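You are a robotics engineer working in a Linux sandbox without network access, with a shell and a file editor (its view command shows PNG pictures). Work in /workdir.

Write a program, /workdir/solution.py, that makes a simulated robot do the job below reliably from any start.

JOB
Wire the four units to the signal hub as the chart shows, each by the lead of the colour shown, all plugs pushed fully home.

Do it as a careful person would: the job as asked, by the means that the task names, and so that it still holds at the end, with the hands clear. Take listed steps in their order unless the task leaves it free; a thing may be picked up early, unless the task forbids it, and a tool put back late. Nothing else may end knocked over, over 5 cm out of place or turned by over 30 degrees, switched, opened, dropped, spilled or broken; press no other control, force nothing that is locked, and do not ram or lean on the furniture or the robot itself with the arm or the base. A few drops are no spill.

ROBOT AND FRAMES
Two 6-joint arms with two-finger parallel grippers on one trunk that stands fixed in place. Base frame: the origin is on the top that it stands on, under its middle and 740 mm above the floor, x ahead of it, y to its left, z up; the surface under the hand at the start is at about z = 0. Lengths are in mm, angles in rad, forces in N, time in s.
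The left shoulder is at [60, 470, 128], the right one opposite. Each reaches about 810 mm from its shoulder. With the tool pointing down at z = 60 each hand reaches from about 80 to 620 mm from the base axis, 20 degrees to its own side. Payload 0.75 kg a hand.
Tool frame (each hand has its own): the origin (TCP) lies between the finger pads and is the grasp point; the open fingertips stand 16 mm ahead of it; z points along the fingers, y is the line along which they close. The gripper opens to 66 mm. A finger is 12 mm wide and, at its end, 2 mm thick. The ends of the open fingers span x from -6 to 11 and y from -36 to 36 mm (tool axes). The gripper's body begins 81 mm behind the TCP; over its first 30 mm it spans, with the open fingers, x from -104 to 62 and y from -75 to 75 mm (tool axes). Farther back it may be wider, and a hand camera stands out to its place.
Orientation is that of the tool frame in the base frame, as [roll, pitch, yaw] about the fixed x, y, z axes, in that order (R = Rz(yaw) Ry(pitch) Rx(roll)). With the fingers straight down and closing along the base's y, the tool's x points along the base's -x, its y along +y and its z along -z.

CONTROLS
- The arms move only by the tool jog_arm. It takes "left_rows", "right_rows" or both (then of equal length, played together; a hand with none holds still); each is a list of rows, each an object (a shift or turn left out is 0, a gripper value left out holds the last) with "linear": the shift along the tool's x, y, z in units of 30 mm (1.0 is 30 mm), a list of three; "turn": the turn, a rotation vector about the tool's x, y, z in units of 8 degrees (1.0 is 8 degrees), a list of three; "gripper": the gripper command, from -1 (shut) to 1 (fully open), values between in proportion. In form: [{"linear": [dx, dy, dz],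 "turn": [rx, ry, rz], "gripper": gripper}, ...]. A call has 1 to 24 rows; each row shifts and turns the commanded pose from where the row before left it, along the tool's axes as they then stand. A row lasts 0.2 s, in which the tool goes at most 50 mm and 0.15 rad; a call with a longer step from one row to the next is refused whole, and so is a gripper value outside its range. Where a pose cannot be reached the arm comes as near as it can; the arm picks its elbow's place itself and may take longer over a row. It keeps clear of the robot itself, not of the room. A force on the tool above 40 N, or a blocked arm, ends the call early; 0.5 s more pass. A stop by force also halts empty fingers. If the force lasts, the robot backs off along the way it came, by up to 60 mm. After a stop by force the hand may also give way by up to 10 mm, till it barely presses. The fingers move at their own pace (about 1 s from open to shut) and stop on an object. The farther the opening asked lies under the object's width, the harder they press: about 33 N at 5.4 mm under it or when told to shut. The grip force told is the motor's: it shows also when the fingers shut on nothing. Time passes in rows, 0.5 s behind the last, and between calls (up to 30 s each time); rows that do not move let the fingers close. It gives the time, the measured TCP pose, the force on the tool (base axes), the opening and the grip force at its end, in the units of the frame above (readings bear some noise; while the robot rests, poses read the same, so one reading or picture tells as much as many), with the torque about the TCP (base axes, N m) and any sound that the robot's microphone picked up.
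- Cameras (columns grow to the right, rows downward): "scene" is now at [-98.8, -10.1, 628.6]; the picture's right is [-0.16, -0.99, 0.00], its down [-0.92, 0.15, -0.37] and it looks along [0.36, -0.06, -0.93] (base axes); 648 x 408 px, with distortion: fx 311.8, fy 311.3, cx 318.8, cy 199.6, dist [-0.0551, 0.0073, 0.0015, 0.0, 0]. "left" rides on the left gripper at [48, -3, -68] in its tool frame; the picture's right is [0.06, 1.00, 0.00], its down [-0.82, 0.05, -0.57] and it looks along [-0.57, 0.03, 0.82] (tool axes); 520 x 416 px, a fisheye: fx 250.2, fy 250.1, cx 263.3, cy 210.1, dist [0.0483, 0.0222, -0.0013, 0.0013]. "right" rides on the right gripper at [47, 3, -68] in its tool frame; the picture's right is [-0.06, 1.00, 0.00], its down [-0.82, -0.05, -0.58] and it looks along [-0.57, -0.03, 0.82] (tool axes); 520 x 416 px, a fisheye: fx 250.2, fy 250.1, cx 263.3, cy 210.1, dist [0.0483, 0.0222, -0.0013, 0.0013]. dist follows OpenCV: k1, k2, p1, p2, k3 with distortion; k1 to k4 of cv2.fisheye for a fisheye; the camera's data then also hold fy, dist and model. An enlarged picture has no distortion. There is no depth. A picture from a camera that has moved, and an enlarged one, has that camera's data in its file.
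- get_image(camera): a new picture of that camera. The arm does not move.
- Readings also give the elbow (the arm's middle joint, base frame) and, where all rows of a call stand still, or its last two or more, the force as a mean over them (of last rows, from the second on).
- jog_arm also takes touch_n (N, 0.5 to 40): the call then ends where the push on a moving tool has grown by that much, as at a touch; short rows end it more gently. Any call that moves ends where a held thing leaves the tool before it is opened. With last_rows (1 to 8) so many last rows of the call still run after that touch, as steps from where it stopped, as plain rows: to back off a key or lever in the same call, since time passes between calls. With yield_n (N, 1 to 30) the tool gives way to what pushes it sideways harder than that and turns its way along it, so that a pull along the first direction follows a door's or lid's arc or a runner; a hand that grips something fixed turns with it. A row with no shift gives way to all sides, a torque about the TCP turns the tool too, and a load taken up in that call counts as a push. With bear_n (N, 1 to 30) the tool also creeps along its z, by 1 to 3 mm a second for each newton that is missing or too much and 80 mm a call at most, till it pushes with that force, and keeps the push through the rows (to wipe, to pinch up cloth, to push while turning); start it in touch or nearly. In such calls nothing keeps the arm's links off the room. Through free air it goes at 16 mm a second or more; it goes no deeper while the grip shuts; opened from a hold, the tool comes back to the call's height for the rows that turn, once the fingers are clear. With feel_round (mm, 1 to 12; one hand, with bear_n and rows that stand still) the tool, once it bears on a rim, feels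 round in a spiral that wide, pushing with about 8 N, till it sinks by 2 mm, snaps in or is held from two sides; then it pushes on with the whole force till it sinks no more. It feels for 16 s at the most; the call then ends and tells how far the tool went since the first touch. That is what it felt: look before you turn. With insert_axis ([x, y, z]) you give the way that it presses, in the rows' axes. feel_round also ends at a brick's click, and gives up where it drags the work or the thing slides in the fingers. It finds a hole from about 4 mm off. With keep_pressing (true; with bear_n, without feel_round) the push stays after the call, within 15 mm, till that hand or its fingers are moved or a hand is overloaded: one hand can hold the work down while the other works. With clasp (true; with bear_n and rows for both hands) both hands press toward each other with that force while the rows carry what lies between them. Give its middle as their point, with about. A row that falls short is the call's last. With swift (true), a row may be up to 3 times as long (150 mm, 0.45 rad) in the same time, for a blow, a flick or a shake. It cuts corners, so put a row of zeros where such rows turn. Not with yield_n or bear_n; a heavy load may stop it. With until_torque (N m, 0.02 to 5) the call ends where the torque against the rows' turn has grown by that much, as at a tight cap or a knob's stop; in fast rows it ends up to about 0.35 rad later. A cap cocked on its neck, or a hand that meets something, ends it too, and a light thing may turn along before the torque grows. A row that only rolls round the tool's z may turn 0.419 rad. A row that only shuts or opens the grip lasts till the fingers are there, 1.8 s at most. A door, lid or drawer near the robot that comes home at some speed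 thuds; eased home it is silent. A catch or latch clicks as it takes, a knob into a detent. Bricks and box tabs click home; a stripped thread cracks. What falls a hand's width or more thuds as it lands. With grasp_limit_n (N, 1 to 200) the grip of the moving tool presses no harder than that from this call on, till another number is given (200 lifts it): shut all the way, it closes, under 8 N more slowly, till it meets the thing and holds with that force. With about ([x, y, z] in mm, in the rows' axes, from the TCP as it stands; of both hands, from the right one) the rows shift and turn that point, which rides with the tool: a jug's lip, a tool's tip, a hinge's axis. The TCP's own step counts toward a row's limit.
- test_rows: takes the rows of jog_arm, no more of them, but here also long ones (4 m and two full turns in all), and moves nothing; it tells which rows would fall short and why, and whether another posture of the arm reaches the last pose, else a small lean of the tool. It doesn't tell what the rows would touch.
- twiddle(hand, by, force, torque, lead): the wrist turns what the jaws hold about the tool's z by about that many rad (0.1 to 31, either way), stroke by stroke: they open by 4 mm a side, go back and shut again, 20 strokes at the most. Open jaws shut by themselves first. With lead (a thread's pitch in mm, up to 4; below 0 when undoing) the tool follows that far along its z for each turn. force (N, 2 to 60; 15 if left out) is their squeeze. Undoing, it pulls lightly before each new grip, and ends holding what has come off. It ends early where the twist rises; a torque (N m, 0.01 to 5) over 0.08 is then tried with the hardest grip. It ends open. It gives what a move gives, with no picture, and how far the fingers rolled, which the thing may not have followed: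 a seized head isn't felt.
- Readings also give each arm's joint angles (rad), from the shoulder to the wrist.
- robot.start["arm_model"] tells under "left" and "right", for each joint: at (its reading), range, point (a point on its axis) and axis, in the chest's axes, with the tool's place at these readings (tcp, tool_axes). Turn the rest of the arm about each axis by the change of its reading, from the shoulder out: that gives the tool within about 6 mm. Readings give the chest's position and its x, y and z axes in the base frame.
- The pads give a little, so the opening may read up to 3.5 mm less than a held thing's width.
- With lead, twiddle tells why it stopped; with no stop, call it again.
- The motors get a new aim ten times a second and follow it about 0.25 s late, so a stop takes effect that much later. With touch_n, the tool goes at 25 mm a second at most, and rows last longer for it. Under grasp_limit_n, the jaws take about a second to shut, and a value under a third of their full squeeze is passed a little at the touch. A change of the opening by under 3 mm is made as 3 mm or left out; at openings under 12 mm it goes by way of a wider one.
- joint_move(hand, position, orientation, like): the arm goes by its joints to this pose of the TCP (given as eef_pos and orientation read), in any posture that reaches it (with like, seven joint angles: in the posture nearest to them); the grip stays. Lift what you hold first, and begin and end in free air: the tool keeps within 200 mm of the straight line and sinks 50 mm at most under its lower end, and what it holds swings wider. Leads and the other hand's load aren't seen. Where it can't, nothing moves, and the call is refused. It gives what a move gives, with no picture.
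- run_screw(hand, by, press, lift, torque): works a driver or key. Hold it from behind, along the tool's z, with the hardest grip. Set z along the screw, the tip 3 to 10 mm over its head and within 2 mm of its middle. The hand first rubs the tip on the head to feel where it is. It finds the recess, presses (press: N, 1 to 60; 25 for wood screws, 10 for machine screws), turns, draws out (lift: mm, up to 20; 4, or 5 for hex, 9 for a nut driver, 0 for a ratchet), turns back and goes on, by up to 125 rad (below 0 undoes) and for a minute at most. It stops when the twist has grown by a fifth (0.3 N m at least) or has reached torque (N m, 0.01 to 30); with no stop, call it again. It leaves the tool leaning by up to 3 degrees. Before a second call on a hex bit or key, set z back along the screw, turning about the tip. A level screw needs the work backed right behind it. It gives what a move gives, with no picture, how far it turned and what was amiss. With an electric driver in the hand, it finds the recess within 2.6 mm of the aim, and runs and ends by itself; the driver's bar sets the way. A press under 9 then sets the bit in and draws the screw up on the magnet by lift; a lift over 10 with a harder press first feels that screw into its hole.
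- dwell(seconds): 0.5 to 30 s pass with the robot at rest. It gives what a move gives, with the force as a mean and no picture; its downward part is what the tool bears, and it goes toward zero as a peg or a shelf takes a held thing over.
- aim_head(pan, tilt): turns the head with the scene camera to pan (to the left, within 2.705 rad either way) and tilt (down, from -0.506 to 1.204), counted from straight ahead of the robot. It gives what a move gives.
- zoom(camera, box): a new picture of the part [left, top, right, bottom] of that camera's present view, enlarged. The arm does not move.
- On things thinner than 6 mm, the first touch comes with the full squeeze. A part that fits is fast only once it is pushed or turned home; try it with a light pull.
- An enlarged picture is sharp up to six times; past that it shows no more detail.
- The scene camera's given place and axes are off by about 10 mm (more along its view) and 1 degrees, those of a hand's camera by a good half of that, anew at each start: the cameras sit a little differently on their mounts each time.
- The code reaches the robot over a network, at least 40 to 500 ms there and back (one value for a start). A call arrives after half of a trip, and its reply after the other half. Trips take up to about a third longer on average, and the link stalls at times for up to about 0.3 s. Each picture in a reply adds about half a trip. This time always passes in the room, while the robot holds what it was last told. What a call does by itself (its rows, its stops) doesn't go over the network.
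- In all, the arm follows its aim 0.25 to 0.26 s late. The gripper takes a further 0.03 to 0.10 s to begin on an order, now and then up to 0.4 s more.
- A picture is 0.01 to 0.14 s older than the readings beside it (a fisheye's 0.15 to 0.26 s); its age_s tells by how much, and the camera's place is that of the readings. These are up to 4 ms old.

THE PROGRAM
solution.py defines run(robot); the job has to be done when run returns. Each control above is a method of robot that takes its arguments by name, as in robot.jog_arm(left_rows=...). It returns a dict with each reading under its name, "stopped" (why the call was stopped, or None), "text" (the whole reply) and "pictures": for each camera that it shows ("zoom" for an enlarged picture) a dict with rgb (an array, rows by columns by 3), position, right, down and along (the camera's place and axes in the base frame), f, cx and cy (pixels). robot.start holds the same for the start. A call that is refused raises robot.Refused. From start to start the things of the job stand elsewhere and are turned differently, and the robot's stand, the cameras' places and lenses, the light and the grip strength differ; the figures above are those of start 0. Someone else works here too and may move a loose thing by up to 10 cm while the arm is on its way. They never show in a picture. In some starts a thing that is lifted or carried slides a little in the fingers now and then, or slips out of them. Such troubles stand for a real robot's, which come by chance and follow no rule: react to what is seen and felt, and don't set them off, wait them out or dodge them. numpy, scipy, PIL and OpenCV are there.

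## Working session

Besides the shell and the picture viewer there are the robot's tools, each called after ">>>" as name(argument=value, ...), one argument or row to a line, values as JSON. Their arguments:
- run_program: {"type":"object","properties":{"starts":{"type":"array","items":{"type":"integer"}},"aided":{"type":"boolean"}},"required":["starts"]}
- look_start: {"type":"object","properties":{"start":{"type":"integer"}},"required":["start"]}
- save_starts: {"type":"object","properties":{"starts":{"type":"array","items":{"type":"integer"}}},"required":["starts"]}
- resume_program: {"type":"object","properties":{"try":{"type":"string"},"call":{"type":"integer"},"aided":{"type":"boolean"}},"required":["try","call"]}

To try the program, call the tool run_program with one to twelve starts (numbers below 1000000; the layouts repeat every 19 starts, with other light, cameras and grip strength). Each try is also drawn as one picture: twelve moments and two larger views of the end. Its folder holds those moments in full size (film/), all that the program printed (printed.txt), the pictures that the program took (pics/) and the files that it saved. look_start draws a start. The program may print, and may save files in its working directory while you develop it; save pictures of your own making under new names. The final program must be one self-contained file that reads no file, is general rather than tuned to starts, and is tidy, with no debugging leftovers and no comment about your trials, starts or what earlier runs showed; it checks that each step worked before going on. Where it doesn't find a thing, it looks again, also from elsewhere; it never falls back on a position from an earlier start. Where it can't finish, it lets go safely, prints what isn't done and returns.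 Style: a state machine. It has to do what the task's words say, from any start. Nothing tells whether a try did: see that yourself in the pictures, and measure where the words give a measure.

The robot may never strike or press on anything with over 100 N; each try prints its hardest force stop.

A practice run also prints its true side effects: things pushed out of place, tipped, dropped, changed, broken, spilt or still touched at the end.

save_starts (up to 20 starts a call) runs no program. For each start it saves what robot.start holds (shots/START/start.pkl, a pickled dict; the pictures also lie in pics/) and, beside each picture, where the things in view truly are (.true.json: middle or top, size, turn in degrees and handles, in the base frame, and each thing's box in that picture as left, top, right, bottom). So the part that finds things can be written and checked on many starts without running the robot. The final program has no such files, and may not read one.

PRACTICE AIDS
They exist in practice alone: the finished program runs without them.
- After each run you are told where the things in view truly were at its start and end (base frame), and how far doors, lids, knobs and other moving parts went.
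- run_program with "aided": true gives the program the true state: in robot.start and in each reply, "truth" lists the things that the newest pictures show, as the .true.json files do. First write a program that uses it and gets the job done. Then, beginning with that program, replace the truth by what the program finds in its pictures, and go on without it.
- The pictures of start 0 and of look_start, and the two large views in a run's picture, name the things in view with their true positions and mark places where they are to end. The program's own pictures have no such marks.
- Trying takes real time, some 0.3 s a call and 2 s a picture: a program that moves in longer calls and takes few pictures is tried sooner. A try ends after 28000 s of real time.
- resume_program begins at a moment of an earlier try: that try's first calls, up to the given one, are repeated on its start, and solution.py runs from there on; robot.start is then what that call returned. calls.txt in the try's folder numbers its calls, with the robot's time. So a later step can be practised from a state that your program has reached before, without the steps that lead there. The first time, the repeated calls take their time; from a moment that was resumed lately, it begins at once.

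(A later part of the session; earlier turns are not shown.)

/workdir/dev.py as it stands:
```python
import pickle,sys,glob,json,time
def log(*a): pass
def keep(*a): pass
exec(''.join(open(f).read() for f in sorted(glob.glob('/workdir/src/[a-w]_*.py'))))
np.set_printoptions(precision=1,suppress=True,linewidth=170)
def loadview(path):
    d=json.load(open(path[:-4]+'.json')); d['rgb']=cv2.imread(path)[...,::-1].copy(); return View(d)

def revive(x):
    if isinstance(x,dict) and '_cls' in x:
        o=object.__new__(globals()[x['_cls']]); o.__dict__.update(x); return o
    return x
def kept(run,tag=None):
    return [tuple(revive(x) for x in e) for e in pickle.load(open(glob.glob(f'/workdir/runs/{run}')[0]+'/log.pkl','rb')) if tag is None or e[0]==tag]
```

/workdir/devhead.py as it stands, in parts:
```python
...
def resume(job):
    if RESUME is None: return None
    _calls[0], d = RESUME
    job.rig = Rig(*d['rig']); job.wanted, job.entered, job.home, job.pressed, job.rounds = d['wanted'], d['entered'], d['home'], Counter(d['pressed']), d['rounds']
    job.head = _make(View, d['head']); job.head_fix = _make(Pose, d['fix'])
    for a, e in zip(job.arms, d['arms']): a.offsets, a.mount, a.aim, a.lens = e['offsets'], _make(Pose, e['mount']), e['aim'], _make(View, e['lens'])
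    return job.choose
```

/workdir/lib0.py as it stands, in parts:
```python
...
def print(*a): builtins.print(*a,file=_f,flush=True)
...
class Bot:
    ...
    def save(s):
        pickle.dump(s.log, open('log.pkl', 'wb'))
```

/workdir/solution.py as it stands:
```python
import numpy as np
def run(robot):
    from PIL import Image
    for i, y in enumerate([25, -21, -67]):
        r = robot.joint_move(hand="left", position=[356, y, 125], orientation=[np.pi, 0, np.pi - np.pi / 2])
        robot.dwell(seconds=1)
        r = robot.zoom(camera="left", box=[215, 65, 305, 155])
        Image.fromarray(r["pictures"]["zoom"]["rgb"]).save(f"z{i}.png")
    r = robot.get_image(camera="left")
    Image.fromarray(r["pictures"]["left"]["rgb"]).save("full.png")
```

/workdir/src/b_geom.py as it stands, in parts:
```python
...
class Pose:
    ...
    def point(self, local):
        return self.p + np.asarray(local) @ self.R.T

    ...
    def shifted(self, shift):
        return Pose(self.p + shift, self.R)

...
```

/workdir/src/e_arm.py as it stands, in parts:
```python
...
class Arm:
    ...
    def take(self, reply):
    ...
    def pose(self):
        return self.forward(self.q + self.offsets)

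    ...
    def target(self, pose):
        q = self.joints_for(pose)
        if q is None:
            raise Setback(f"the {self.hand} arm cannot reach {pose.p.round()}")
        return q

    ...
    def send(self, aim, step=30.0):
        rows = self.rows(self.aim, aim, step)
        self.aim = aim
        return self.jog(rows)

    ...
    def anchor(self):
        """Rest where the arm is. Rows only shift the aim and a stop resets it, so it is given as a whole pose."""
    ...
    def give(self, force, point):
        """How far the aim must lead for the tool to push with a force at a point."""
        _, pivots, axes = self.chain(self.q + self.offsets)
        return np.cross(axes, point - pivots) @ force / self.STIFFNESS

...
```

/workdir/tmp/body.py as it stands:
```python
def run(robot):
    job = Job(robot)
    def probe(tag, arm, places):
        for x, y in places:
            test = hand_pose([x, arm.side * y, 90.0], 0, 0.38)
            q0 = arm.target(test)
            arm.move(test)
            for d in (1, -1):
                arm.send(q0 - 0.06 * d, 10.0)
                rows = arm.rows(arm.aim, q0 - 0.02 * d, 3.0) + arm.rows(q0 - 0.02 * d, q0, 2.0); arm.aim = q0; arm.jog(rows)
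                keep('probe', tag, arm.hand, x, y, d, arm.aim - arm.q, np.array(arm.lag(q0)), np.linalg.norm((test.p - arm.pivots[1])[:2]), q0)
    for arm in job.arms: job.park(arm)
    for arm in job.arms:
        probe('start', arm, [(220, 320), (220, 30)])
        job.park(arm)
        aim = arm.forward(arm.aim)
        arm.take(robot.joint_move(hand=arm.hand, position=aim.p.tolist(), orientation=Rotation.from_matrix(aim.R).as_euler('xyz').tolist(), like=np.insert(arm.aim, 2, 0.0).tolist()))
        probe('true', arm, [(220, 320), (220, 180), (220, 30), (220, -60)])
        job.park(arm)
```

View /workdir/tmp/m.png

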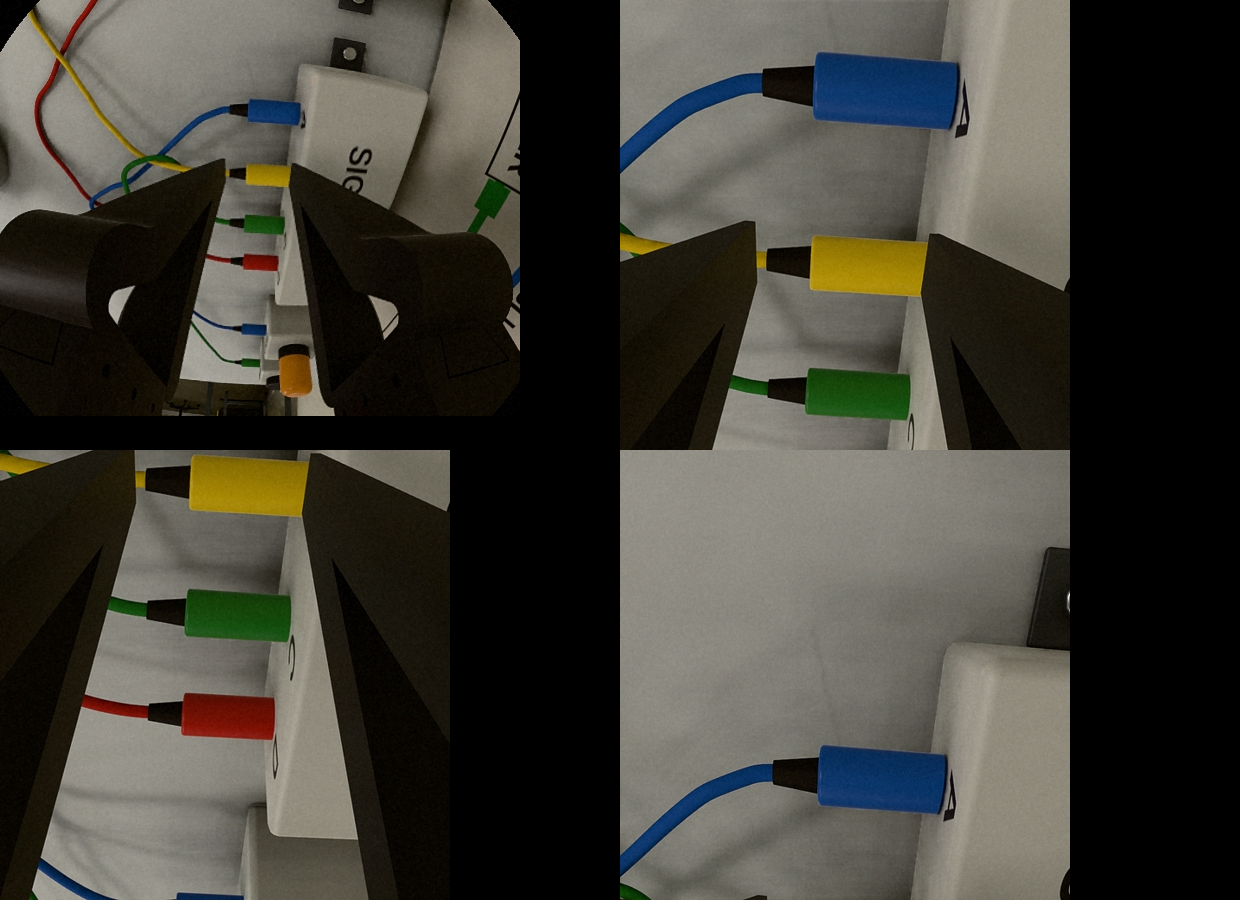

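```bash
cd /workdir; python3 -c "
from PIL import Image
ims=[Image.open('runs/049_start88/'+n) for n in ['z0.png','z1.png']]
W=Image.new('RGB',(1280,640))
for k,i in enumerate(ims):
    i=i.resize((640,640),Image.LANCZOS); W.paste(i,((k%2)*640,0))
W.save('tmp/m.png')"
```

```text
(no output)
```

View /workdir/tmp/m.png

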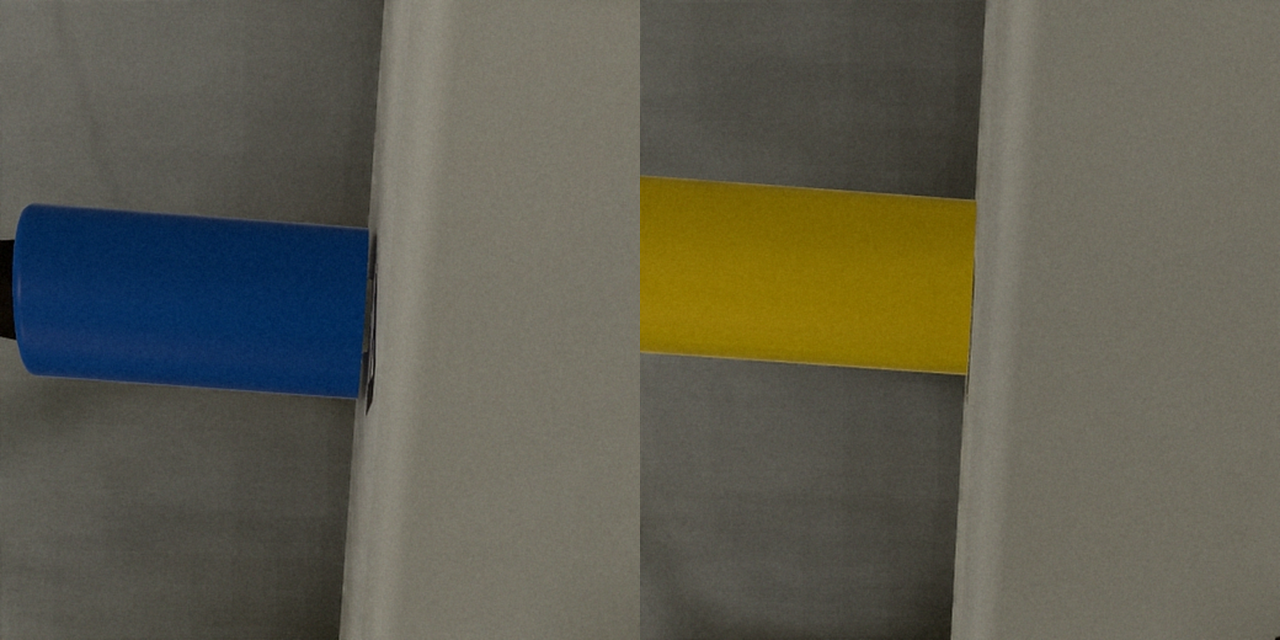

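```bash
cd /workdir; cat tmp/j.py; cat devhead.py; python3 tmp/j.py 047_start88 452 463
```

```text
exec(open('/workdir/dev.py').read())
class R: start=pickle.load(open('/workdir/shots/0/start.pkl','rb'))
arms={h:Arm(R,h) for h in SIDE}
for e in kept(sys.argv[1],'jog'):
    if int(sys.argv[2])<=e[1]<=int(sys.argv[3]):
        a=arms[e[2]]; print(e[1],e[2],'aim',a.forward(e[3]).p,'at',a.forward(e[4]).p,'lead',(e[3]-e[4])*1e3,'F',e[5],'w',e[7])
import pickle, builtins, time, traceback
np.set_printoptions(precision=1, suppress=True, linewidth=200)
_out = open('out.txt', 'w'); _kept = []; _calls = [0]
_lines = [0]
def log(*a):
    _lines[0] += 1
    if _lines[0] > 30000: raise _Enough('log budget used up')
    builtins.print(f'[{_calls[0]}]', *[round(float(x), 2) if isinstance(x, (float, np.floating)) else x for x in a], file=_out, flush=True)
def log_reply(arm):
    r = arm.reply
    _kept.append(('jog', _calls[0], arm.hand, arm.aim.copy(), arm.q.copy(), arm.force, r[arm.hand + '_moment'], arm.width))
    extra = [l for l in r['text'].split('\n') if l.strip() and not l.startswith(('left_', 'right_', 'chest', 'head ', 'time')) and 'joints allow' not in l and 'stops so far' not in l]
    if extra or r['stopped']: log('   REPLY', r['stopped'], extra)
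def keep(*a): _kept.append((a[0], _calls[0]) + tuple(dict(vars(x), _cls=type(x).__name__) if isinstance(x, (Pose, Plug)) else x for x in a[1:]))
_t0 = time.time()
class _Enough(BaseException): pass
class _Counted:
    def __init__(s, robot):
        s._r = robot; s.start = robot.start; s.Refused = robot.Refused
        if RESUME is not None: s.start = dict(robot.start, pictures={h: dict(rgb=np.zeros((4, 4, 3)), position=[0, 0, 0], right=[1, 0, 0], down=[0, 1, 0], along=[0, 0, 1], f=1, cx=0, cy=0) for h in SIDE})
    def __getattr__(s, n):
        f = getattr(s._r, n)
        def g(**k):
            _calls[0] += 1
            if _calls[0] > 2200 or time.time() - _t0 > 1500: raise _Enough('call budget used up')
            return f(**k)
        return g

RESUME = None
def checkpoint(job):
    _kept.append(('state', _calls[0], dict(rig=job.rig.figures, wanted=job.wanted, entered=set(job.entered), home=set(job.home), pressed=dict(job.pressed), rounds=job.rounds - 1,
        head={k: v for k, v in vars(job.head).items() if k != 'rgb'}, fix=vars(job.head_fix), arms=[dict(offsets=a.offsets, mount=vars(a.mount), aim=a.aim, lens={k: v for k, v in vars(a.lens).items() if k != 'rgb'}) for a in job.arms])))
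def _make(cls, d):
    o = object.__new__(cls); o.__dict__.update(d); return o
def resume(job):
    if RESUME is None: return None
    _calls[0], d = RESUME
    job.rig = Rig(*d['rig']); job.wanted, job.entered, job.home, job.pressed, job.rounds = d['wanted'], d['entered'], d['home'], Counter(d['pressed']), d['rounds']
    job.head = _make(View, d['head']); job.head_fix = _make(Pose, d['fix'])
    for a, e in zip(job.arms, d['arms']): a.offsets, a.mount, a.aim, a.lens = e['offsets'], _make(Pose, e['mount']), e['aim'], _make(View, e['lens'])
    return job.choose
452 left aim [360.3  53.   54.6] at [330.1  43.   44.2] lead [-56.6  -2.6 -26.4 -18.3   3.   -9.8] F [-15.1  14.    2.2] w 13.7
453 left aim [370.9  58.7  55.9] at [330.9  42.7  44.3] lead [-76.2  -7.7 -18.5 -30.3 -10.3  -8.5] F [-19.5  12.3   1.8] w 13.7
454 left aim [381.1  64.5  57.3] at [337.3  43.3  44.1] lead [-83.7  -8.6 -21.  -38.4   3.1  11.7] F [-15.8   6.9  -1.6] w 13.7
455 left aim [387.4  65.1  57.4] at [341.1  43.2  44.2] lead [-89.9  -6.3 -25.4 -33.8   0.8  -2.5] F [-19.8  10.    1. ] w 13.7
456 left aim [391.3  65.6  57.4] at [341.1  42.9  44.3] lead [-96.7  -4.8 -26.8 -36.3  -7.  -10.3] F [-24.4  15.5   3. ] w 13.7
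458 left aim [343.9  39.   57. ] at [341.4  43.4  44.6] lead [ -0.8 -17.  -12.4   0.5  -0.2  -4.1] F [-1.   2.5 -1.8] w 25.7
459 left aim [335.3  40.8 107.2] at [334.2  44.7  84.5] lead [  0.9 -36.5 -14.7   2.3   5.8  -4.3] F [ 0.5 -1.7 -6.9] w 25.7
460 left aim [263.1  45.3 232.1] at [264.1  45.7 213.6] lead [  3.7 -24.9 -21.5  -3.5   7.2  -5.4] F [ 1.4 -0.1 -5.2] w 25.7
461 left aim [225.7 433.3 283.7] at [230.3 432.9 282. ] lead [ -1.9 -17.6   4.7   5.    6.6  -3.2] F [ 5.  -0.6  4.8] w 25.7
```

```bash
cd /workdir; cat src/d_plug.py
```

```text
# ---------------------------------------------------------------- seeing plugs and sockets

@dataclass
class Plug:
    colour: str
    centre: np.ndarray
    axis: np.ndarray

    @property
    def tip(self):
        return self.centre + TIP_AHEAD * self.axis

    def overlaps(self, other):
        return self.colour == other.colour and np.linalg.norm(self.centre - other.centre) < 12.0

    def carried(self, pose):
        return Plug(self.colour, pose.point(self.centre), pose.R @ self.axis)

    def surface(self, back=-HANDLE_LENGTH / 2, front=HANDLE_LENGTH / 2, radius=HANDLE_RADIUS):
        """Points on the two rims of a cylinder round the plug's axis."""
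        return np.vstack([ring(self.centre + along * self.axis, self.axis, radius) for along in (back, front)])


def ring(centre, axis, radius, count=48):
    angles = np.linspace(0, 2 * np.pi, count, endpoint=False)
    return centre + radius * np.c_[np.cos(angles), np.sin(angles)] @ frame(axis, [0.3, 0.1, 1.0])[:, 1:].T


class Outline:
    """The convex outline of some points in a picture."""

    def __init__(self, view, points):
        pixels = view.project(points)
        self.corners = pixels[cv2.convexHull(pixels.astype(np.float32), returnPoints=False)[:, 0]]
        self.sides = np.roll(self.corners, -1, axis=0) - self.corners
        self.lengths = np.linalg.norm(self.sides, axis=1)
        self.normals = self.sides[:, ::-1] * [1, -1] / self.lengths[:, None]

    def distance(self, pixels):
        """How far outside each pixel lies."""
        return (pixels @ self.normals.T - np.sum(self.normals * self.corners, axis=1)).max(1)

    def samples(self, count):
        """Evenly spread points with their outward normals."""
        ends = np.cumsum(self.lengths)
        way = np.linspace(0, ends[-1], count, endpoint=False)
        side = np.searchsorted(ends, way, side="right")
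        share = 1 - (ends[side] - way) / self.lengths[side]
        return self.corners[side] + share[:, None] * self.sides[side], self.normals[side]


def sample(image, pixels):
    pixels = np.asarray(pixels, np.float32)
    values = cv2.remap(image, pixels.reshape(len(pixels), -1, 2), None, cv2.INTER_LINEAR,
                       borderMode=cv2.BORDER_REPLICATE)
    return values.reshape(pixels.shape[:-1] + image.shape[2:])


def falling_edges(image, points, normals, reach):
    """Along each normal the place, within reach, where the image falls most."""
    gap = 3
    steps = np.arange(-int(reach) - gap, int(reach) + gap + 1)
    profiles = sample(image, points[:, None] + normals[:, None] * steps[:, None])
    fall = (profiles[:, :-2 * gap] - profiles[:, 2 * gap:]) * (1.0 - 0.4 * np.abs(steps[gap:-gap]) / reach)
    first = fall.argmax(1)
    window = np.take_along_axis(profiles, first[:, None] + np.arange(2 * gap + 1), axis=1)
    share = np.clip((window - window[:, -1:]) / np.maximum(window[:, :1] - window[:, -1:], 1e-3), 0, 1)
    return points + normals * (steps[first] + share.sum(1) - 0.5)[:, None]


def fit_plug(view, guess, held=False):
    """The plug near the guess, from the outline of its handle, or None. If held, dark edges may be fingers."""
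    colours = balanced(view.rgb)
    own = np.maximum(tint(colours, guess.colour), 0.0)
    others = [colour for colour in HUES if colour != guess.colour]
    darkest = 0.3 * np.percentile(colours.min(2), 90) if held else -1.0
    axes = frame(guess.axis, [0.3, 0.1, 1.0])

    def plug_at(x):
        return Plug(guess.colour, guess.centre + x[:3], unit(axes @ [1.0, *x[3:]]))

    def edges_near(plug, reach):
        points, normals = Outline(view, plug.surface()).samples(160)
        edges = falling_edges(own, points, normals, max(reach * view.scale(plug.centre), 3.0))
        inner, outer = sample(colours, edges - 4 * normals), sample(colours, edges + 4 * normals)
        inside = tint(inner, guess.colour)
        boot = Outline(view, plug.surface(-HANDLE_LENGTH / 2 - BOOT_LENGTH, -HANDLE_LENGTH / 2, BOOT_RADIUS))
        good = (view.shows(edges, 5) & (inside > 6.0 + 0.15 * inner.max(1)) & (tint(outer, guess.colour) < 0.6 * inside)
                & (outer.min(1) > darkest) & (vividness(outer, others) < VIVID) & (boot.distance(points) > 0))
        return edges[good], normals[good]

    def offsets(x, edges):
        return Outline(view, plug_at(x).surface()).distance(edges) / view.scale(guess.centre)

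    def refine(reaches):
        """How many edge points bear a fit out, and the fit."""
        x = np.zeros(5)
        for reach in reaches:
            edges, normals = edges_near(plug_at(x), reach)
            if len(edges) < 25:
                return 0, None
            x = least_squares(lambda x: np.r_[offsets(x, edges) / (0.06 * reach), x[:3] / 8.0, x[3:] / 0.3], x,
                              loss="cauchy" if reach < 6 else "soft_l1", x_scale=[1, 1, 1, 0.05, 0.05]).x
        plug = plug_at(x)
        close = np.abs(offsets(x, edges)) < 0.2
        along = unit(np.diff(view.project([plug.centre, plug.tip]), axis=0)[0])
        ahead, aside = np.array([along, along[::-1] * [1, -1]]) @ normals[close].T
        bounded = min((aside > 0.7).sum(), (aside < -0.7).sum()) >= 6 and (np.abs(ahead) > 0.5).sum() >= 8
        log("fit", plug.colour, len(edges), close.sum(), (aside > 0.7).sum(), (aside < -0.7).sum(), (ahead > 0.5).sum(), (ahead < -0.5).sum())  # dev
        return (close.sum(), plug) if bounded and close.sum() >= max(36, 0.7 * len(edges)) else (0, None)

    return max((refine(reaches) for reaches in ((2.5, 1.5, 0.8), (5.0, 2.0, 0.8), (10.0, 5.0, 2.0, 0.8))),
               key=lambda fit: fit[0])[1]


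def pin_covered(view, plug):
    """Whether a cable lies across the pin: its colour shows on the pin and, unlike a reflection, on both sides."""
    across = unit(np.cross(plug.axis, plug.centre - view.p))
    points = [[plug.centre + along * plug.axis + aside * across for aside in (-5.0, -2.0, 0.0, 2.0, 5.0)]
              for along in np.arange(HANDLE_LENGTH / 2, TIP_AHEAD + 6.0, 0.7)]
    pixels = view.project(points)
    in_view = Outline(view, plug.surface(radius=HANDLE_RADIUS + 0.5)).distance(pixels) > 2.0
    colours = sample(balanced(view.rgb), pixels)
    for colour in HUES:
        vivid = ((vividness(colours, [colour]) > VIVID) & in_view).reshape(-1, 5)
        if (vivid[:-7, 1:4].sum(1) >= 2).sum() >= 3 and vivid[:, 0].any() and vivid[:, 4].any():
            return True
    return False


def handle_covered(view, plug):
    """Whether another lead's cable lies over the handle."""
    across = unit(np.cross(plug.axis, plug.centre - view.p))
    pixels = view.project([plug.centre + along * plug.axis + aside * across
                           for along in np.linspace(-12.0, 12.0, 25) for aside in np.linspace(-5.0, 5.0, 11)])
    others = [colour for colour in HUES if colour != plug.colour]
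    return np.mean(vividness(sample(balanced(view.rgb), pixels), others) > VIVID) > 0.1


def boot_behind(view, plug):
    """Whether what shows behind the handle is the black boot and not the gleaming pin."""
    across = unit(np.cross(plug.axis, plug.centre - view.p))
    pixels = view.project([plug.centre - back * plug.axis + aside * across for aside in np.linspace(-2.4, 2.4, 5)
                           for back in HANDLE_LENGTH / 2 + np.arange(1.0, BOOT_LENGTH)])
    in_view = (Outline(view, plug.surface(radius=HANDLE_RADIUS + 0.5)).distance(pixels) > 2.0) & view.shows(pixels)
    return (sample(balanced(view.rgb), pixels).min(1)[in_view] > 45.0).sum() <= 0.2 * in_view.sum()


def fit_socket(view, guess, inward, plug=None):
    """The middle of the socket near the guess, in the plane of its face, or None."""
    value = -smooth(view.rgb, 0.6).mean(2)
    axes = frame(inward, UP)
    scale = view.scale(guess)
    hidden = [] if plug is None else [Outline(view, plug.surface(0.0, TIP_AHEAD, PIN_RADIUS + 0.6)),
                                      Outline(view, plug.surface())]
    centre, radius = guess, SOCKET_RADIUS
    for reach in (3.0, 1.5, 0.6):
        points, normals = Outline(view, ring(centre, inward, radius)).samples(72)
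        edges = falling_edges(value, points, normals, max(reach * scale, 3.0))
        inner, outer = edges - 3 * normals, edges + 3 * normals
        good = view.shows(outer, 1) & (sample(value, inner) > 0.55 * sample(value, outer))
        for outline in hidden:
            good &= outline.distance(inner) > 0
        if good.sum() < 20:
            return None
        flat = (view.on_plane(edges[good], guess, inward) - guess) @ axes[:, 1:]

        def misfit(x):
            return np.r_[(np.linalg.norm(flat - x[:2], axis=1) - x[2]) / (0.08 * reach), (x[2] - SOCKET_RADIUS) / 0.05]

        fit = least_squares(misfit, [*((centre - guess) @ axes[:, 1:]), radius], loss="cauchy")
        centre, radius = guess + axes[:, 1:] @ fit.x[:2], fit.x[2]
    close = np.abs(fit.fun[:-1]) * 0.08 * reach < 0.2
    log("socket", good.sum(), close.sum(), radius)  # dev
    return centre if close.sum() >= 20 and abs(radius - SOCKET_RADIUS) < 0.4 else None


def fingertip_rays(lens, pictures):
    """The rays to the inner corners of both open fingertips, from pictures with differing grounds; or None."""
    left, top, right, bottom = lens.box([[6.0, y, z] for y in (-64, 64) for z in (0, 90)] + [[6.0, 0.0, -15.0]])
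    value = np.max([rgb.max(2) / np.percentile(rgb.max(2), 80) for rgb in pictures], axis=0)[top:bottom, left:right]
    fine = 3
    value = cv2.resize(smooth(value, 0.5), None, fx=fine, fy=fine, interpolation=cv2.INTER_CUBIC)
    black = (value < 0.5).astype(np.uint8)
    _, labels, stats, _ = cv2.connectedComponentsWithStats(cv2.morphologyEx(black, cv2.MORPH_OPEN, disc(4)))
    fingers = 1 + np.argsort(-stats[1:, cv2.CC_STAT_AREA])[:2]
    if len(fingers) < 2:
        return None
    corners = []
    for side, finger in zip((-1, 1), sorted(fingers, key=lambda label: stats[label, 0])):
        rows, columns = np.nonzero(black & cv2.dilate((labels == finger).astype(np.uint8), disc(4)))
        best = np.argmin(0.7 * side * columns + rows)
        corners.append(np.array([columns[best] + 0.5 - 0.5 * side, rows[best]]) / fine + [left - 0.5, top - 0.5])
    return lens.rays(corners)


def fingertips(width):
    return np.array([[6.0, -width / 2, 16.0], [6.0, width / 2, 16.0]])


class TableMap:
    """What lies at one height in front of the rig, from above: row and column are x and y in mm from a corner."""

    SHAPE = (600, 1040)

    def __init__(self, views, rig, height):
        self.views = views
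        self.corner = np.array([-80.0, -520.0, height])
        self.rgb = np.zeros((*self.SHAPE, 3), np.uint8)
        self.seen = np.zeros(self.SHAPE, bool)
        for view in views:
            image, shown = view.flatten(self.corner, np.array([0.0, 1.0, 0.0]), np.array([1.0, 0.0, 0.0]), self.SHAPE)
            self.rgb[shown] = image[shown]
            self.seen |= shown
        rows, columns = np.mgrid[:self.SHAPE[0], :self.SHAPE[1]]
        self.seen &= rig.local(np.dstack([rows, columns, 0 * rows]) + self.corner)[..., 0] < 30
        colours = smooth(self.rgb, 0.6)
        value, chroma = colours.max(2), np.ptp(colours, axis=2)
        self.dark = np.clip(2.0 - value / (0.3 * np.median(value[self.seen])), 0, 1) * self.seen
        self.masks = {}
        neutral = balanced(self.rgb)
        for colour in HUES:
            vivid = cv2.dilate(vividness(neutral, [colour]), disc(3)) > VIVID
            mask = colour_mask(self.rgb, colour) & self.seen & vivid
            self.masks[colour] = (mask & (chroma > 0.45 * cv2.dilate(chroma * mask, disc(3)))).astype(np.float32)
        self.coloured = np.max(list(self.masks.values()), axis=0)

    def pixels(self, points):
        return (np.asarray(points) - self.corner)[..., 1::-1]

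    def shows_at(self, point, place):
        """Whether a point above the map's height appears at a place in one of the views."""
        images = [view.on_plane(view.project(point), self.corner)[0] for view in self.views]
        return any(np.linalg.norm(image - place) < 12 for image in images)

    def share(self, image, centres, yaws, along, across):
        """The mean of an image over a patch that lies at each of the centres, turned by each of the yaws."""
        u, v = (grid.ravel() for grid in np.meshgrid(along, across))
        cos, sin = np.cos(yaws)[:, None], np.sin(yaws)[:, None]
        patch = np.dstack([u * sin + v * cos, u * cos - v * sin])
        return sample(image, self.pixels(centres)[:, None, None] + patch).mean(2)

    def plugs(self, colour, known):
        """What looks like a plug of that colour away from the known places, the likeliest first."""
        mask = self.masks[colour]
        hidden = self.coloured - mask
        thick = cv2.GaussianBlur(mask, (0, 0), 4.0)
        found = []
        while thick.max() > 0.52 and len(found) < 8:
            row, column = np.unravel_index(thick.argmax(), thick.shape)
            centre, yaw = self.corner + [row, column, 0], 0.0
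            for shift, swing, count in ((12.0, np.pi, 36), (2.0, 0.2, 11)):
                steps = np.linspace(-shift, shift, 9)
                centres = centre + np.array([[x, y, 0.0] for x in steps for y in steps])
                yaws = yaw + np.linspace(-swing, swing, count)
                handle = self.share(mask + 0.6 * hidden, centres, yaws, range(-15, 16, 3), np.linspace(-6.5, 6.5, 6))
                beside = self.share(mask, centres, yaws, np.linspace(-15, 15, 7), [-11, -9.5, 9.5, 11])
                ends = self.share(mask, centres, yaws, [-22, -20, 20, 22], [-5, 0, 5])
                boot = self.share(np.maximum(self.dark, 0.3 * hidden), centres, yaws, [-26, -24, -22], [-2, 0, 2])
                score = handle - 0.5 * beside - 0.4 * ends + 0.4 * boot
                i, j = np.unravel_index(score.argmax(), score.shape)
                centre, yaw = centres[i], yaws[j]
            cv2.circle(thick, (int(column), int(row)), 10, 0.0, -1)
            ends = self.pixels([centre + way * 12 * direction(yaw) for way in (-1, 1)]).astype(int)
            cv2.line(thick, tuple(ends[0]), tuple(ends[1]), 0.0, 18)
            found.append((score[i, j], Plug(colour, centre, direction(yaw))))
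        found.sort(key=lambda entry: -entry[0])
        log("plugs", colour, [(round(float(s), 2), p.centre[:2].round().tolist(), round(np.degrees(yaw_of(p.axis)))) for s, p in found])  # dev
        plugs = []
        for score, plug in found:
            twice = any(plug.overlaps(other) for other in plugs)
            if score > 0.85 and not twice and not any(self.shows_at(place, plug.centre) for place in known):
                plugs.append(plug)
        return plugs

    def depth_in(self, socket, inward, colour):
        """How deep the pin of a plug of that colour is in a socket, or None if no such plug shows there."""
        depths = np.arange(4.0, PIN_LENGTH + 4.0)
        centres, yaws = socket + (depths[:, None] - TIP_AHEAD) * inward, np.array([yaw_of(inward)])
        maybe = 0.5 * self.masks[colour] + 0.5 * self.coloured
        handle = self.share(maybe, centres, yaws, np.linspace(-16, 16, 17), [-5, -2, 2, 5])[:, 0]
        ends = self.share(self.masks[colour], centres, yaws, [-23, -21, 21, 23], [-5, -2, 2, 5])[:, 0]
        score = handle - 0.3 * ends
        return float(depths[score > score.max() - 0.02].mean()) if handle.max() > 0.55 else None

    def clutter(self, plugs, ignored=None):
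        """Where cables and these plugs lie, without one plug and the start of its cable."""
        things = self.coloured.copy()
        for plug in plugs:
            ends = self.pixels([plug.centre - 28 * plug.axis, plug.tip]).round().astype(int)
            cv2.line(things, tuple(ends[0]), tuple(ends[1]), 1.0, 8)
        if ignored is not None:
            body = self.pixels(ignored.surface(-30.0, TIP_AHEAD + 2, HANDLE_RADIUS + 2.5)).round().astype(np.int32)
            cv2.fillConvexPoly(things, cv2.convexHull(body), 0.0)
        return things

    def way_along(self, colour, start, radius):
        """For each pixel of a lead how far along the cable it is from a circle round a place; else -1."""
        bridged = cv2.dilate(self.masks[colour], disc(7)) * np.maximum(self.coloured, self.dark)
        line = (cv2.dilate(np.maximum(self.masks[colour], bridged), disc(2)) > 0).astype(np.uint8)
        front = cv2.circle(np.zeros_like(line), tuple(self.pixels(start).round().astype(int)), radius, 1, -1) & line
        way = np.full(self.SHAPE, -1.0)
        for step in range(0, 600, 3):
            way[front > 0] = step
            front = cv2.dilate(front, disc(3)) & line & (way < 0)
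        return np.where(self.masks[colour] > 0, way, -1.0)

    def far_end(self, colour, start):
        """The end of the visible cable that begins nearest to a place, or None."""
        places = np.argwhere(cv2.erode(self.masks[colour], disc(1)) > 0) @ np.eye(2, 3) + self.corner
        if len(places) == 0:
            return None
        way = self.way_along(colour, places[np.linalg.norm(places - start, axis=1).argmin()], 6)
        return self.corner + [*np.unravel_index(way.argmax(), way.shape), 0]

    def cable_holds(self, colour, end):
        """Places to take a cable near its end: how far from the end, the place, and the direction to the end."""
        way = self.way_along(colour, end, 36)
        pixels = np.argwhere(way >= 0)
        ways = way[tuple(pixels.T)]
        holds = []
        for pixel in pixels[(ways >= 9) & (ways <= 130) & (ways % 9 == 0)]:
            near = np.linalg.norm(pixels - pixel, axis=1) < 10
            middle = pixels[near].mean(0)
            spread, axes = np.linalg.eigh(np.cov(pixels[near].T, bias=True))
            place = np.array([*(middle + self.corner[:2]), CABLE_RADIUS])
            if spread[1] > 6 * spread[0] > 0 and all(np.linalg.norm(place - hold[1]) > 7 for hold in holds):
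                rising = (pixels[near] - middle) @ axes[:, 1] @ ways[near] > 0
                holds.append((way[tuple(pixel)], place, np.r_[-axes[:, 1] if rising else axes[:, 1], 0.0]))
        return holds
```

```bash
cd /workdir; cat dev.py; grep ROUND runs/047_start92/out.txt | cut -c1-170; ls runs/047_start88/pics | wc -l; ls runs/047_start88/pics | tail -12
```

```text
import pickle,sys,glob,json,time
def log(*a): pass
def keep(*a): pass
exec(''.join(open(f).read() for f in sorted(glob.glob('/workdir/src/[a-w]_*.py'))))
np.set_printoptions(precision=1,suppress=True,linewidth=170)
def loadview(path):
    d=json.load(open(path[:-4]+'.json')); d['rgb']=cv2.imread(path)[...,::-1].copy(); return View(d)

def revive(x):
    if isinstance(x,dict) and '_cls' in x:
        o=object.__new__(globals()[x['_cls']]); o.__dict__.update(x); return o
    return x
def kept(run,tag=None):
    return [tuple(revive(x) for x in e) for e in pickle.load(open(glob.glob(f'/workdir/runs/{run}')[0]+'/log.pkl','rb')) if tag is None or e[0]==tag]
[91] ROUND 1 home [] {}
[189] ROUND 2 home [5] {5: 30.5}
[215] ROUND 3 home [5] {5: 30.5}
[273] ROUND 4 home [3, 5] {3: 31.0, 5: 31.0}
[333] ROUND 5 home [3, 5, 6] {3: 31.0, 5: 30.5, 6: 30.0}
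[361] ROUND 6 home [3, 5, 6] {3: 31.0, 5: 30.5, 6: 30.0}
[470] ROUND 7 home [0, 3, 5, 6] {0: 31.0, 3: 31.0, 5: 30.5, 6: 30.0}
[500] ROUND 8 home [0, 3, 5, 6] {0: 31.0, 3: 31.0, 5: 30.5, 6: 30.0}
[560] ROUND 9 home [0, 3, 5, 6, 7] {0: 31.0, 3: 31.0, 5: 30.5, 6: 30.0, 7: 30.0}
[629] ROUND 10 home [0, 2, 3, 5, 6, 7] {0: 31.0, 2: 30.5, 3: 31.0, 5: 30.5, 6: 30.0, 7: 30.0}
[698] ROUND 11 home [0, 2, 3, 4, 5, 6, 7] {0: 31.0, 2: 30.5, 3: 31.0, 4: 30.5, 5: 31.0, 6: 30.0, 7: 30.0}
[772] ROUND 12 home [0, 2, 3, 4, 5, 6, 7] {0: 31.0, 2: 30.5, 3: 30.0, 4: 30.5, 5: 31.0, 6: 30.0, 7: 30.0}
[784] ROUND 13 home [0, 2, 3, 4, 5, 6, 7] {0: 31.0, 2: 30.5, 3: 30.0, 4: 30.5, 5: 30.5, 6: 30.0, 7: 30.0}
[796] ROUND 14 home [0, 2, 3, 4, 5, 6, 7] {0: 31.0, 2: 30.5, 3: 30.0, 4: 30.5, 5: 30.5, 6: 29.333333333333332, 7: 30.0}
[826] ROUND 15 home [0, 2, 3, 4, 5, 6, 7] {0: 32.0, 2: 31.0, 3: 30.0, 4: 30.5, 5: 30.5, 6: 30.0, 7: 30.0}
[840] ROUND 16 home [0, 2, 3, 4, 5, 6, 7] {0: 32.0, 2: 31.0, 3: 30.0, 4: 30.5, 5: 30.5, 6: 30.0, 7: 30.0}
[871] ROUND 17 home [0, 2, 3, 4, 5, 6, 7] {0: 30.5, 2: 31.0, 3: 30.0, 4: 30.5, 5: 30.5, 6: 30.0, 7: 30.0}
[883] ROUND 18 home [0, 2, 3, 4, 5, 6, 7] {0: 30.5, 2: 31.0, 3: 30.0, 4: 30.5, 5: 30.5, 6: 30.0, 7: 30.0}
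[911] ROUND 19 home [0, 2, 3, 4, 5, 6, 7] {0: 30.5, 2: 30.5, 3: 30.0, 4: 30.5, 5: 30.5, 6: 30.0, 7: 30.0}
[936] ROUND 20 home [0, 2, 3, 4, 5, 6, 7] {0: 32.0, 2: 30.5, 3: 30.0, 4: 30.5, 5: 30.5, 6: 30.0, 7: 30.0}
[1010] ROUND 21 home [0, 1, 2, 3, 4, 5, 6, 7] {0: 30.5, 1: 31.0, 2: 31.0, 3: 30.0, 4: 30.5, 5: 30.5, 6: 30.0, 7: 30.0}
354
851_zoom.json
851_zoom.png
857_zoom.json
857_zoom.png
864_zoom.json
864_zoom.png
887_zoom.json
887_zoom.png
905_zoom.json
905_zoom.png
906_zoom.json
906_zoom.png
```

```bash
cd /workdir; cat mkexp.py build.py
```

```text
# python3 mkexp.py run call body.py -> solution.py that resumes with calibration and aims at that call
import sys,pickle,glob,subprocess
exec(open('dev.py').read())
run,call=sys.argv[1],int(sys.argv[2])
ks=pickle.load(open(glob.glob(f'runs/{run}')[0]+'/log.pkl','rb'))
st=[e for e in ks if e[0]=='state' and e[1]<=call][-1][2]
for e in ks:
    if e[0]=='jog' and e[1]<=call: st['arms'][e[2]=='right']['aim']=e[3]
model=pickle.load(open('shots/%d/start.pkl'%(int(run.split('start')[1])%19),'rb'))
open('tmp/exp.py','w').write('import base64\nRESUME=pickle.loads(base64.b64decode(%r))\n'%__import__('base64').b64encode(pickle.dumps((call,st)))+(open(sys.argv[3]).read() if len(sys.argv)>3 else ''))
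subprocess.run(['python3','build.py','dev','tmp/exp.py'])
import sys,glob,re
# python3 build.py final | dev [experiment.py]
src=''.join(open(f).read() for f in sorted(glob.glob('src/[a-w]_*.py')))
if sys.argv[1]=='final':
    src=''.join(l for l in src.splitlines(True) if not l.rstrip().endswith('# dev')).replace('  # final','')
else:
    src=''.join(l for l in src.splitlines(True) if not l.rstrip().endswith('# final'))
    src+='\n'+open('devhead.py').read()
    for f in sys.argv[2:]: src+='\n'+open(f).read()
    src+='''
_run = run
def run(robot):
    try: _run(_Counted(robot))
    except (Exception, _Enough): _lines[0] = 0; log(traceback.format_exc()); print(traceback.format_exc()[-400:])
    finally: pickle.dump(_kept, open('log.pkl', 'wb'))
'''
compile(src,'solution.py','exec'); open('solution.py','w').write(src); print(len(src.splitlines()),'lines')
```

```bash
cd /workdir; cat > tmp/pull.py <<'E'
def run(robot):
    job = Job(robot); resume(job)
    arm = job.arms[0]; inward = job.rig.inward
    arm.anchor(); arm.take(robot.dwell(seconds=0.5))
    p0 = arm.pose; 
    def x(): return round(float((arm.pose.point(HOLD) - p0.point(HOLD)) @ inward), 2)
    def load(F):
        for share in (0.35, 0.7, 1.0):
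            q = arm.target(p0.shifted(x() * inward))
            arm.send(q + arm.sag(q) + arm.give(share * F * inward, arm.pose.point(HOLD)), 6.0)
        arm.take(robot.dwell(seconds=0.5))
        under = x(); f = arm.force.round(1)
        arm.anchor(); arm.take(robot.dwell(seconds=0.5))
        return under, x(), f.tolist()
    for F in (4, 7, 10, 12, 14, 16, 18, 20):
        arm.snapped = False
        a = load(-F); s1 = arm.snapped; arm.snapped = False
        b = load(16)
        print(F, 'pull', a, s1, 'push', b, arm.snapped)
        if a[1] < -8: break
E
python3 mkexp.py 047_start88 456 tmp/pull.py
```

```text
1932 lines
```

>>> resume_program(
  try="047_start88",
  call=456,
)

```text
start 88: the program ran to its end; ended at 701 s after 98 calls; force stops 0; side effects: tr blue lead b is still touched; picture: runs/050_start88/film.png
truly, at the start (base frame, mm): yellow jack lead middle [205.0, -271.0, 3.0]; yellow jack plug middle [142.0, -123.0, 8.0], turned 26.0 degrees; yellow jack plug middle [185.0, -112.0, 8.0], turned 21.0 degrees; red jack lead middle [153.0, 233.0, 3.0]; red jack plug middle [103.0, 80.0, 8.0], turned 166.0 degrees; red jack plug middle [147.0, 72.0, 8.0], turned -6.0 degrees; blue jack lead middle [296.0, -347.0, 3.0]; blue jack plug middle [263.0, -194.0, 8.0], turned -170.0 degrees; blue jack plug middle [306.0, -185.0, 8.0], turned -179.0 degrees; green jack lead middle [312.0, 246.0, 3.0]; green jack plug middle [249.0, 103.0, 8.0], turned 151.0 degrees; green jack plug middle [290.0, 85.0, 8.0], turned -22.0 degrees; wiring chart middle [561.0, -58.0, 133.0], turned -90.0 degrees
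truly, at the end (base frame, mm): yellow jack lead middle [203.0, -272.0, 3.0]; yellow jack plug middle [142.0, -123.0, 8.0], turned 23.0 degrees; yellow jack plug middle [186.0, -112.0, 8.0], turned -166.0 degrees; red jack lead middle [207.0, 37.0, 13.0]; red jack plug middle [348.0, -99.0, 34.0], turned -68.0 degrees; red jack plug middle [348.0, 175.0, 34.0], turned 91.0 degrees; blue jack lead middle [228.0, -99.0, 23.0]; blue jack plug middle [348.0, -235.0, 34.0], turned 89.0 degrees; blue jack plug middle [348.0, 39.0, 34.0], turned 91.0 degrees; green jack lead middle [312.0, 246.0, 3.0]; green jack plug middle [249.0, 103.0, 8.0], turned 151.0 degrees; green jack plug middle [290.0, 85.0, 8.0], turned -22.0 degrees; wiring chart middle [561.0, -58.0, 133.0], turned -90.0 degrees
4 pull (0.1, 0.09, [0.5, 6.8, 0.2]) False push (-0.0, -0.0, [-19.0, 1.8, -2.1]) False
7 pull (-0.12, -0.13, [6.7, 1.5, -0.2]) False push (-0.1, 0.2, [-19.2, 3.3, -0.6]) False
10 pull (-0.0, -0.0, [9.2, 3.0, -1.5]) False push (0.1, 0.2, [-16.6, -2.5, -1.0]) False
12 pull (-1.54, -1.65, [10.8, 1.6, 0.1]) False push (-0.1, 0.0, [-16.3, -2.3, -1.4]) False
14 pull (-4.5, -4.51, [8.0, 9.0, 0.6]) False push (0.02, 0.22, [-18.4, 5.2, -5.6]) False
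16 pull (-5.81, -5.6, [12.4, 5.9, 2.7]) False push (0.22, 0.32, [-16.0, -1.9, -2.7]) False
18 pull (-4.69, -4.9, [18.0, -3.0, 3.7]) False push (0.02, 0.02, [-19.8, 8.3, -5.0]) False
20 pull (-7.24, -7.24, [19.3, 0.1, 2.9]) False push (-0.06, 0.04, [-13.1, -2.0, -5.6]) False
```

```bash
cd /workdir; cat > tmp/pull.py <<'E'
def run(robot):
    job = Job(robot); resume(job)
    arm = job.arms[0]; inward = job.rig.inward
    arm.anchor(); arm.take(robot.dwell(seconds=0.5))
    p0 = arm.pose; 
    def x(): return round(float((arm.pose.point(HOLD) - p0.point(HOLD)) @ inward), 2)
    def true():
        t = robot.get_image(camera='left')['truth']
        t = t['things'] if isinstance(t, dict) else t
        return [e['centre'] for e in t if e['name'] == 'blue jack plug' and e['centre'][1] > 0]
    def load(F):
        for share in (0.35, 0.7, 1.0):
            q = arm.target(p0.shifted(x() * inward))
            arm.send(q + arm.sag(q) + arm.give(share * F * inward, arm.pose.point(HOLD)), 6.0)
        arm.take(robot.dwell(seconds=0.5))
        under = x(); f = arm.force.round(1); t1 = true()
        arm.anchor(); arm.take(robot.dwell(seconds=0.5))
        return under, t1, x(), true(), f.tolist()
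    for F in (12, 16, 20, 22, 24, 26):
        arm.snapped = False
        a = load(-F); s1 = arm.snapped; arm.snapped = False
        if a[2] < -22: print(F, 'pull', a); break
        b = load(18)
        print(F, 'pull', a, s1, 'push', b, arm.snapped)
E
python3 mkexp.py 047_start88 456 tmp/pull.py
```

```text
1936 lines
```

>>> resume_program(
  try="047_start88",
  call=456,
  aided=true,
)

```text
start 88: the program ran to its end; ended at 659 s after 74 calls; force stops 0; side effects: tr blue lead b is still touched; picture: runs/051_start88/film.png
truly, at the start (base frame, mm): yellow jack lead middle [205.0, -271.0, 3.0]; yellow jack plug middle [142.0, -123.0, 8.0], turned 26.0 degrees; yellow jack plug middle [185.0, -112.0, 8.0], turned 21.0 degrees; red jack lead middle [153.0, 233.0, 3.0]; red jack plug middle [103.0, 80.0, 8.0], turned 166.0 degrees; red jack plug middle [147.0, 72.0, 8.0], turned -6.0 degrees; blue jack lead middle [296.0, -347.0, 3.0]; blue jack plug middle [263.0, -194.0, 8.0], turned -170.0 degrees; blue jack plug middle [306.0, -185.0, 8.0], turned -179.0 degrees; green jack lead middle [312.0, 246.0, 3.0]; green jack plug middle [249.0, 103.0, 8.0], turned 151.0 degrees; green jack plug middle [290.0, 85.0, 8.0], turned -22.0 degrees; wiring chart middle [561.0, -58.0, 133.0], turned -90.0 degrees
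truly, at the end (base frame, mm): yellow jack lead middle [203.0, -272.0, 3.0]; yellow jack plug middle [142.0, -123.0, 8.0], turned 24.0 degrees; yellow jack plug middle [185.0, -112.0, 8.0], turned -166.0 degrees; red jack lead middle [206.0, 37.0, 15.0]; red jack plug middle [348.0, -99.0, 34.0], turned -70.0 degrees; red jack plug middle [348.0, 175.0, 34.0], turned 91.0 degrees; blue jack lead middle [178.0, -133.0, 17.0]; blue jack plug middle [348.0, -235.0, 34.0], turned 89.0 degrees; blue jack plug middle [223.0, 9.0, 21.0], turned 53.0 degrees; green jack lead middle [312.0, 246.0, 3.0]; green jack plug middle [249.0, 103.0, 8.0], turned 151.0 degrees; green jack plug middle [290.0, 85.0, 8.0], turned -22.0 degrees; wiring chart middle [561.0, -58.0, 133.0], turned -90.0 degrees
12 pull (-0.82, [[347.0, 39.0, 34.0]], -0.92, [[347.0, 39.0, 34.0]], [11.3, 0.1, 0.8]) False push (0.2, [[348.0, 39.0, 34.0]], 0.2, [[348.0, 39.0, 34.0]], [-20.2, 0.2, -2.8]) False
16 pull (-5.5, [[342.0, 38.0, 34.0]], -5.81, [[342.0, 38.0, 34.0]], [10.4, 6.5, 1.8]) False push (-0.08, [[348.0, 39.0, 34.0]], -0.08, [[348.0, 39.0, 34.0]], [-19.4, 2.7, -4.1]) False
20 pull (-6.33, [[342.0, 38.0, 34.0]], -6.33, [[342.0, 38.0, 34.0]], [16.7, 2.0, 2.9]) False push (0.14, [[348.0, 39.0, 34.0]], 0.03, [[348.0, 39.0, 34.0]], [-14.4, -7.0, -3.6]) False
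22 pull (-14.95, [[333.0, 38.0, 33.0]], -14.95, [[333.0, 38.0, 33.0]], [-3.2, 4.9, -0.1]) False push (-12.75, [[335.0, 39.0, 33.0]], -12.65, [[335.0, 39.0, 33.0]], [-17.4, -5.3, -2.2]) False
24 pull (-124.65, [[223.0, 9.0, 20.0]], -124.65, [[223.0, 9.0, 21.0]], [3.5, -11.8, -3.6])
```

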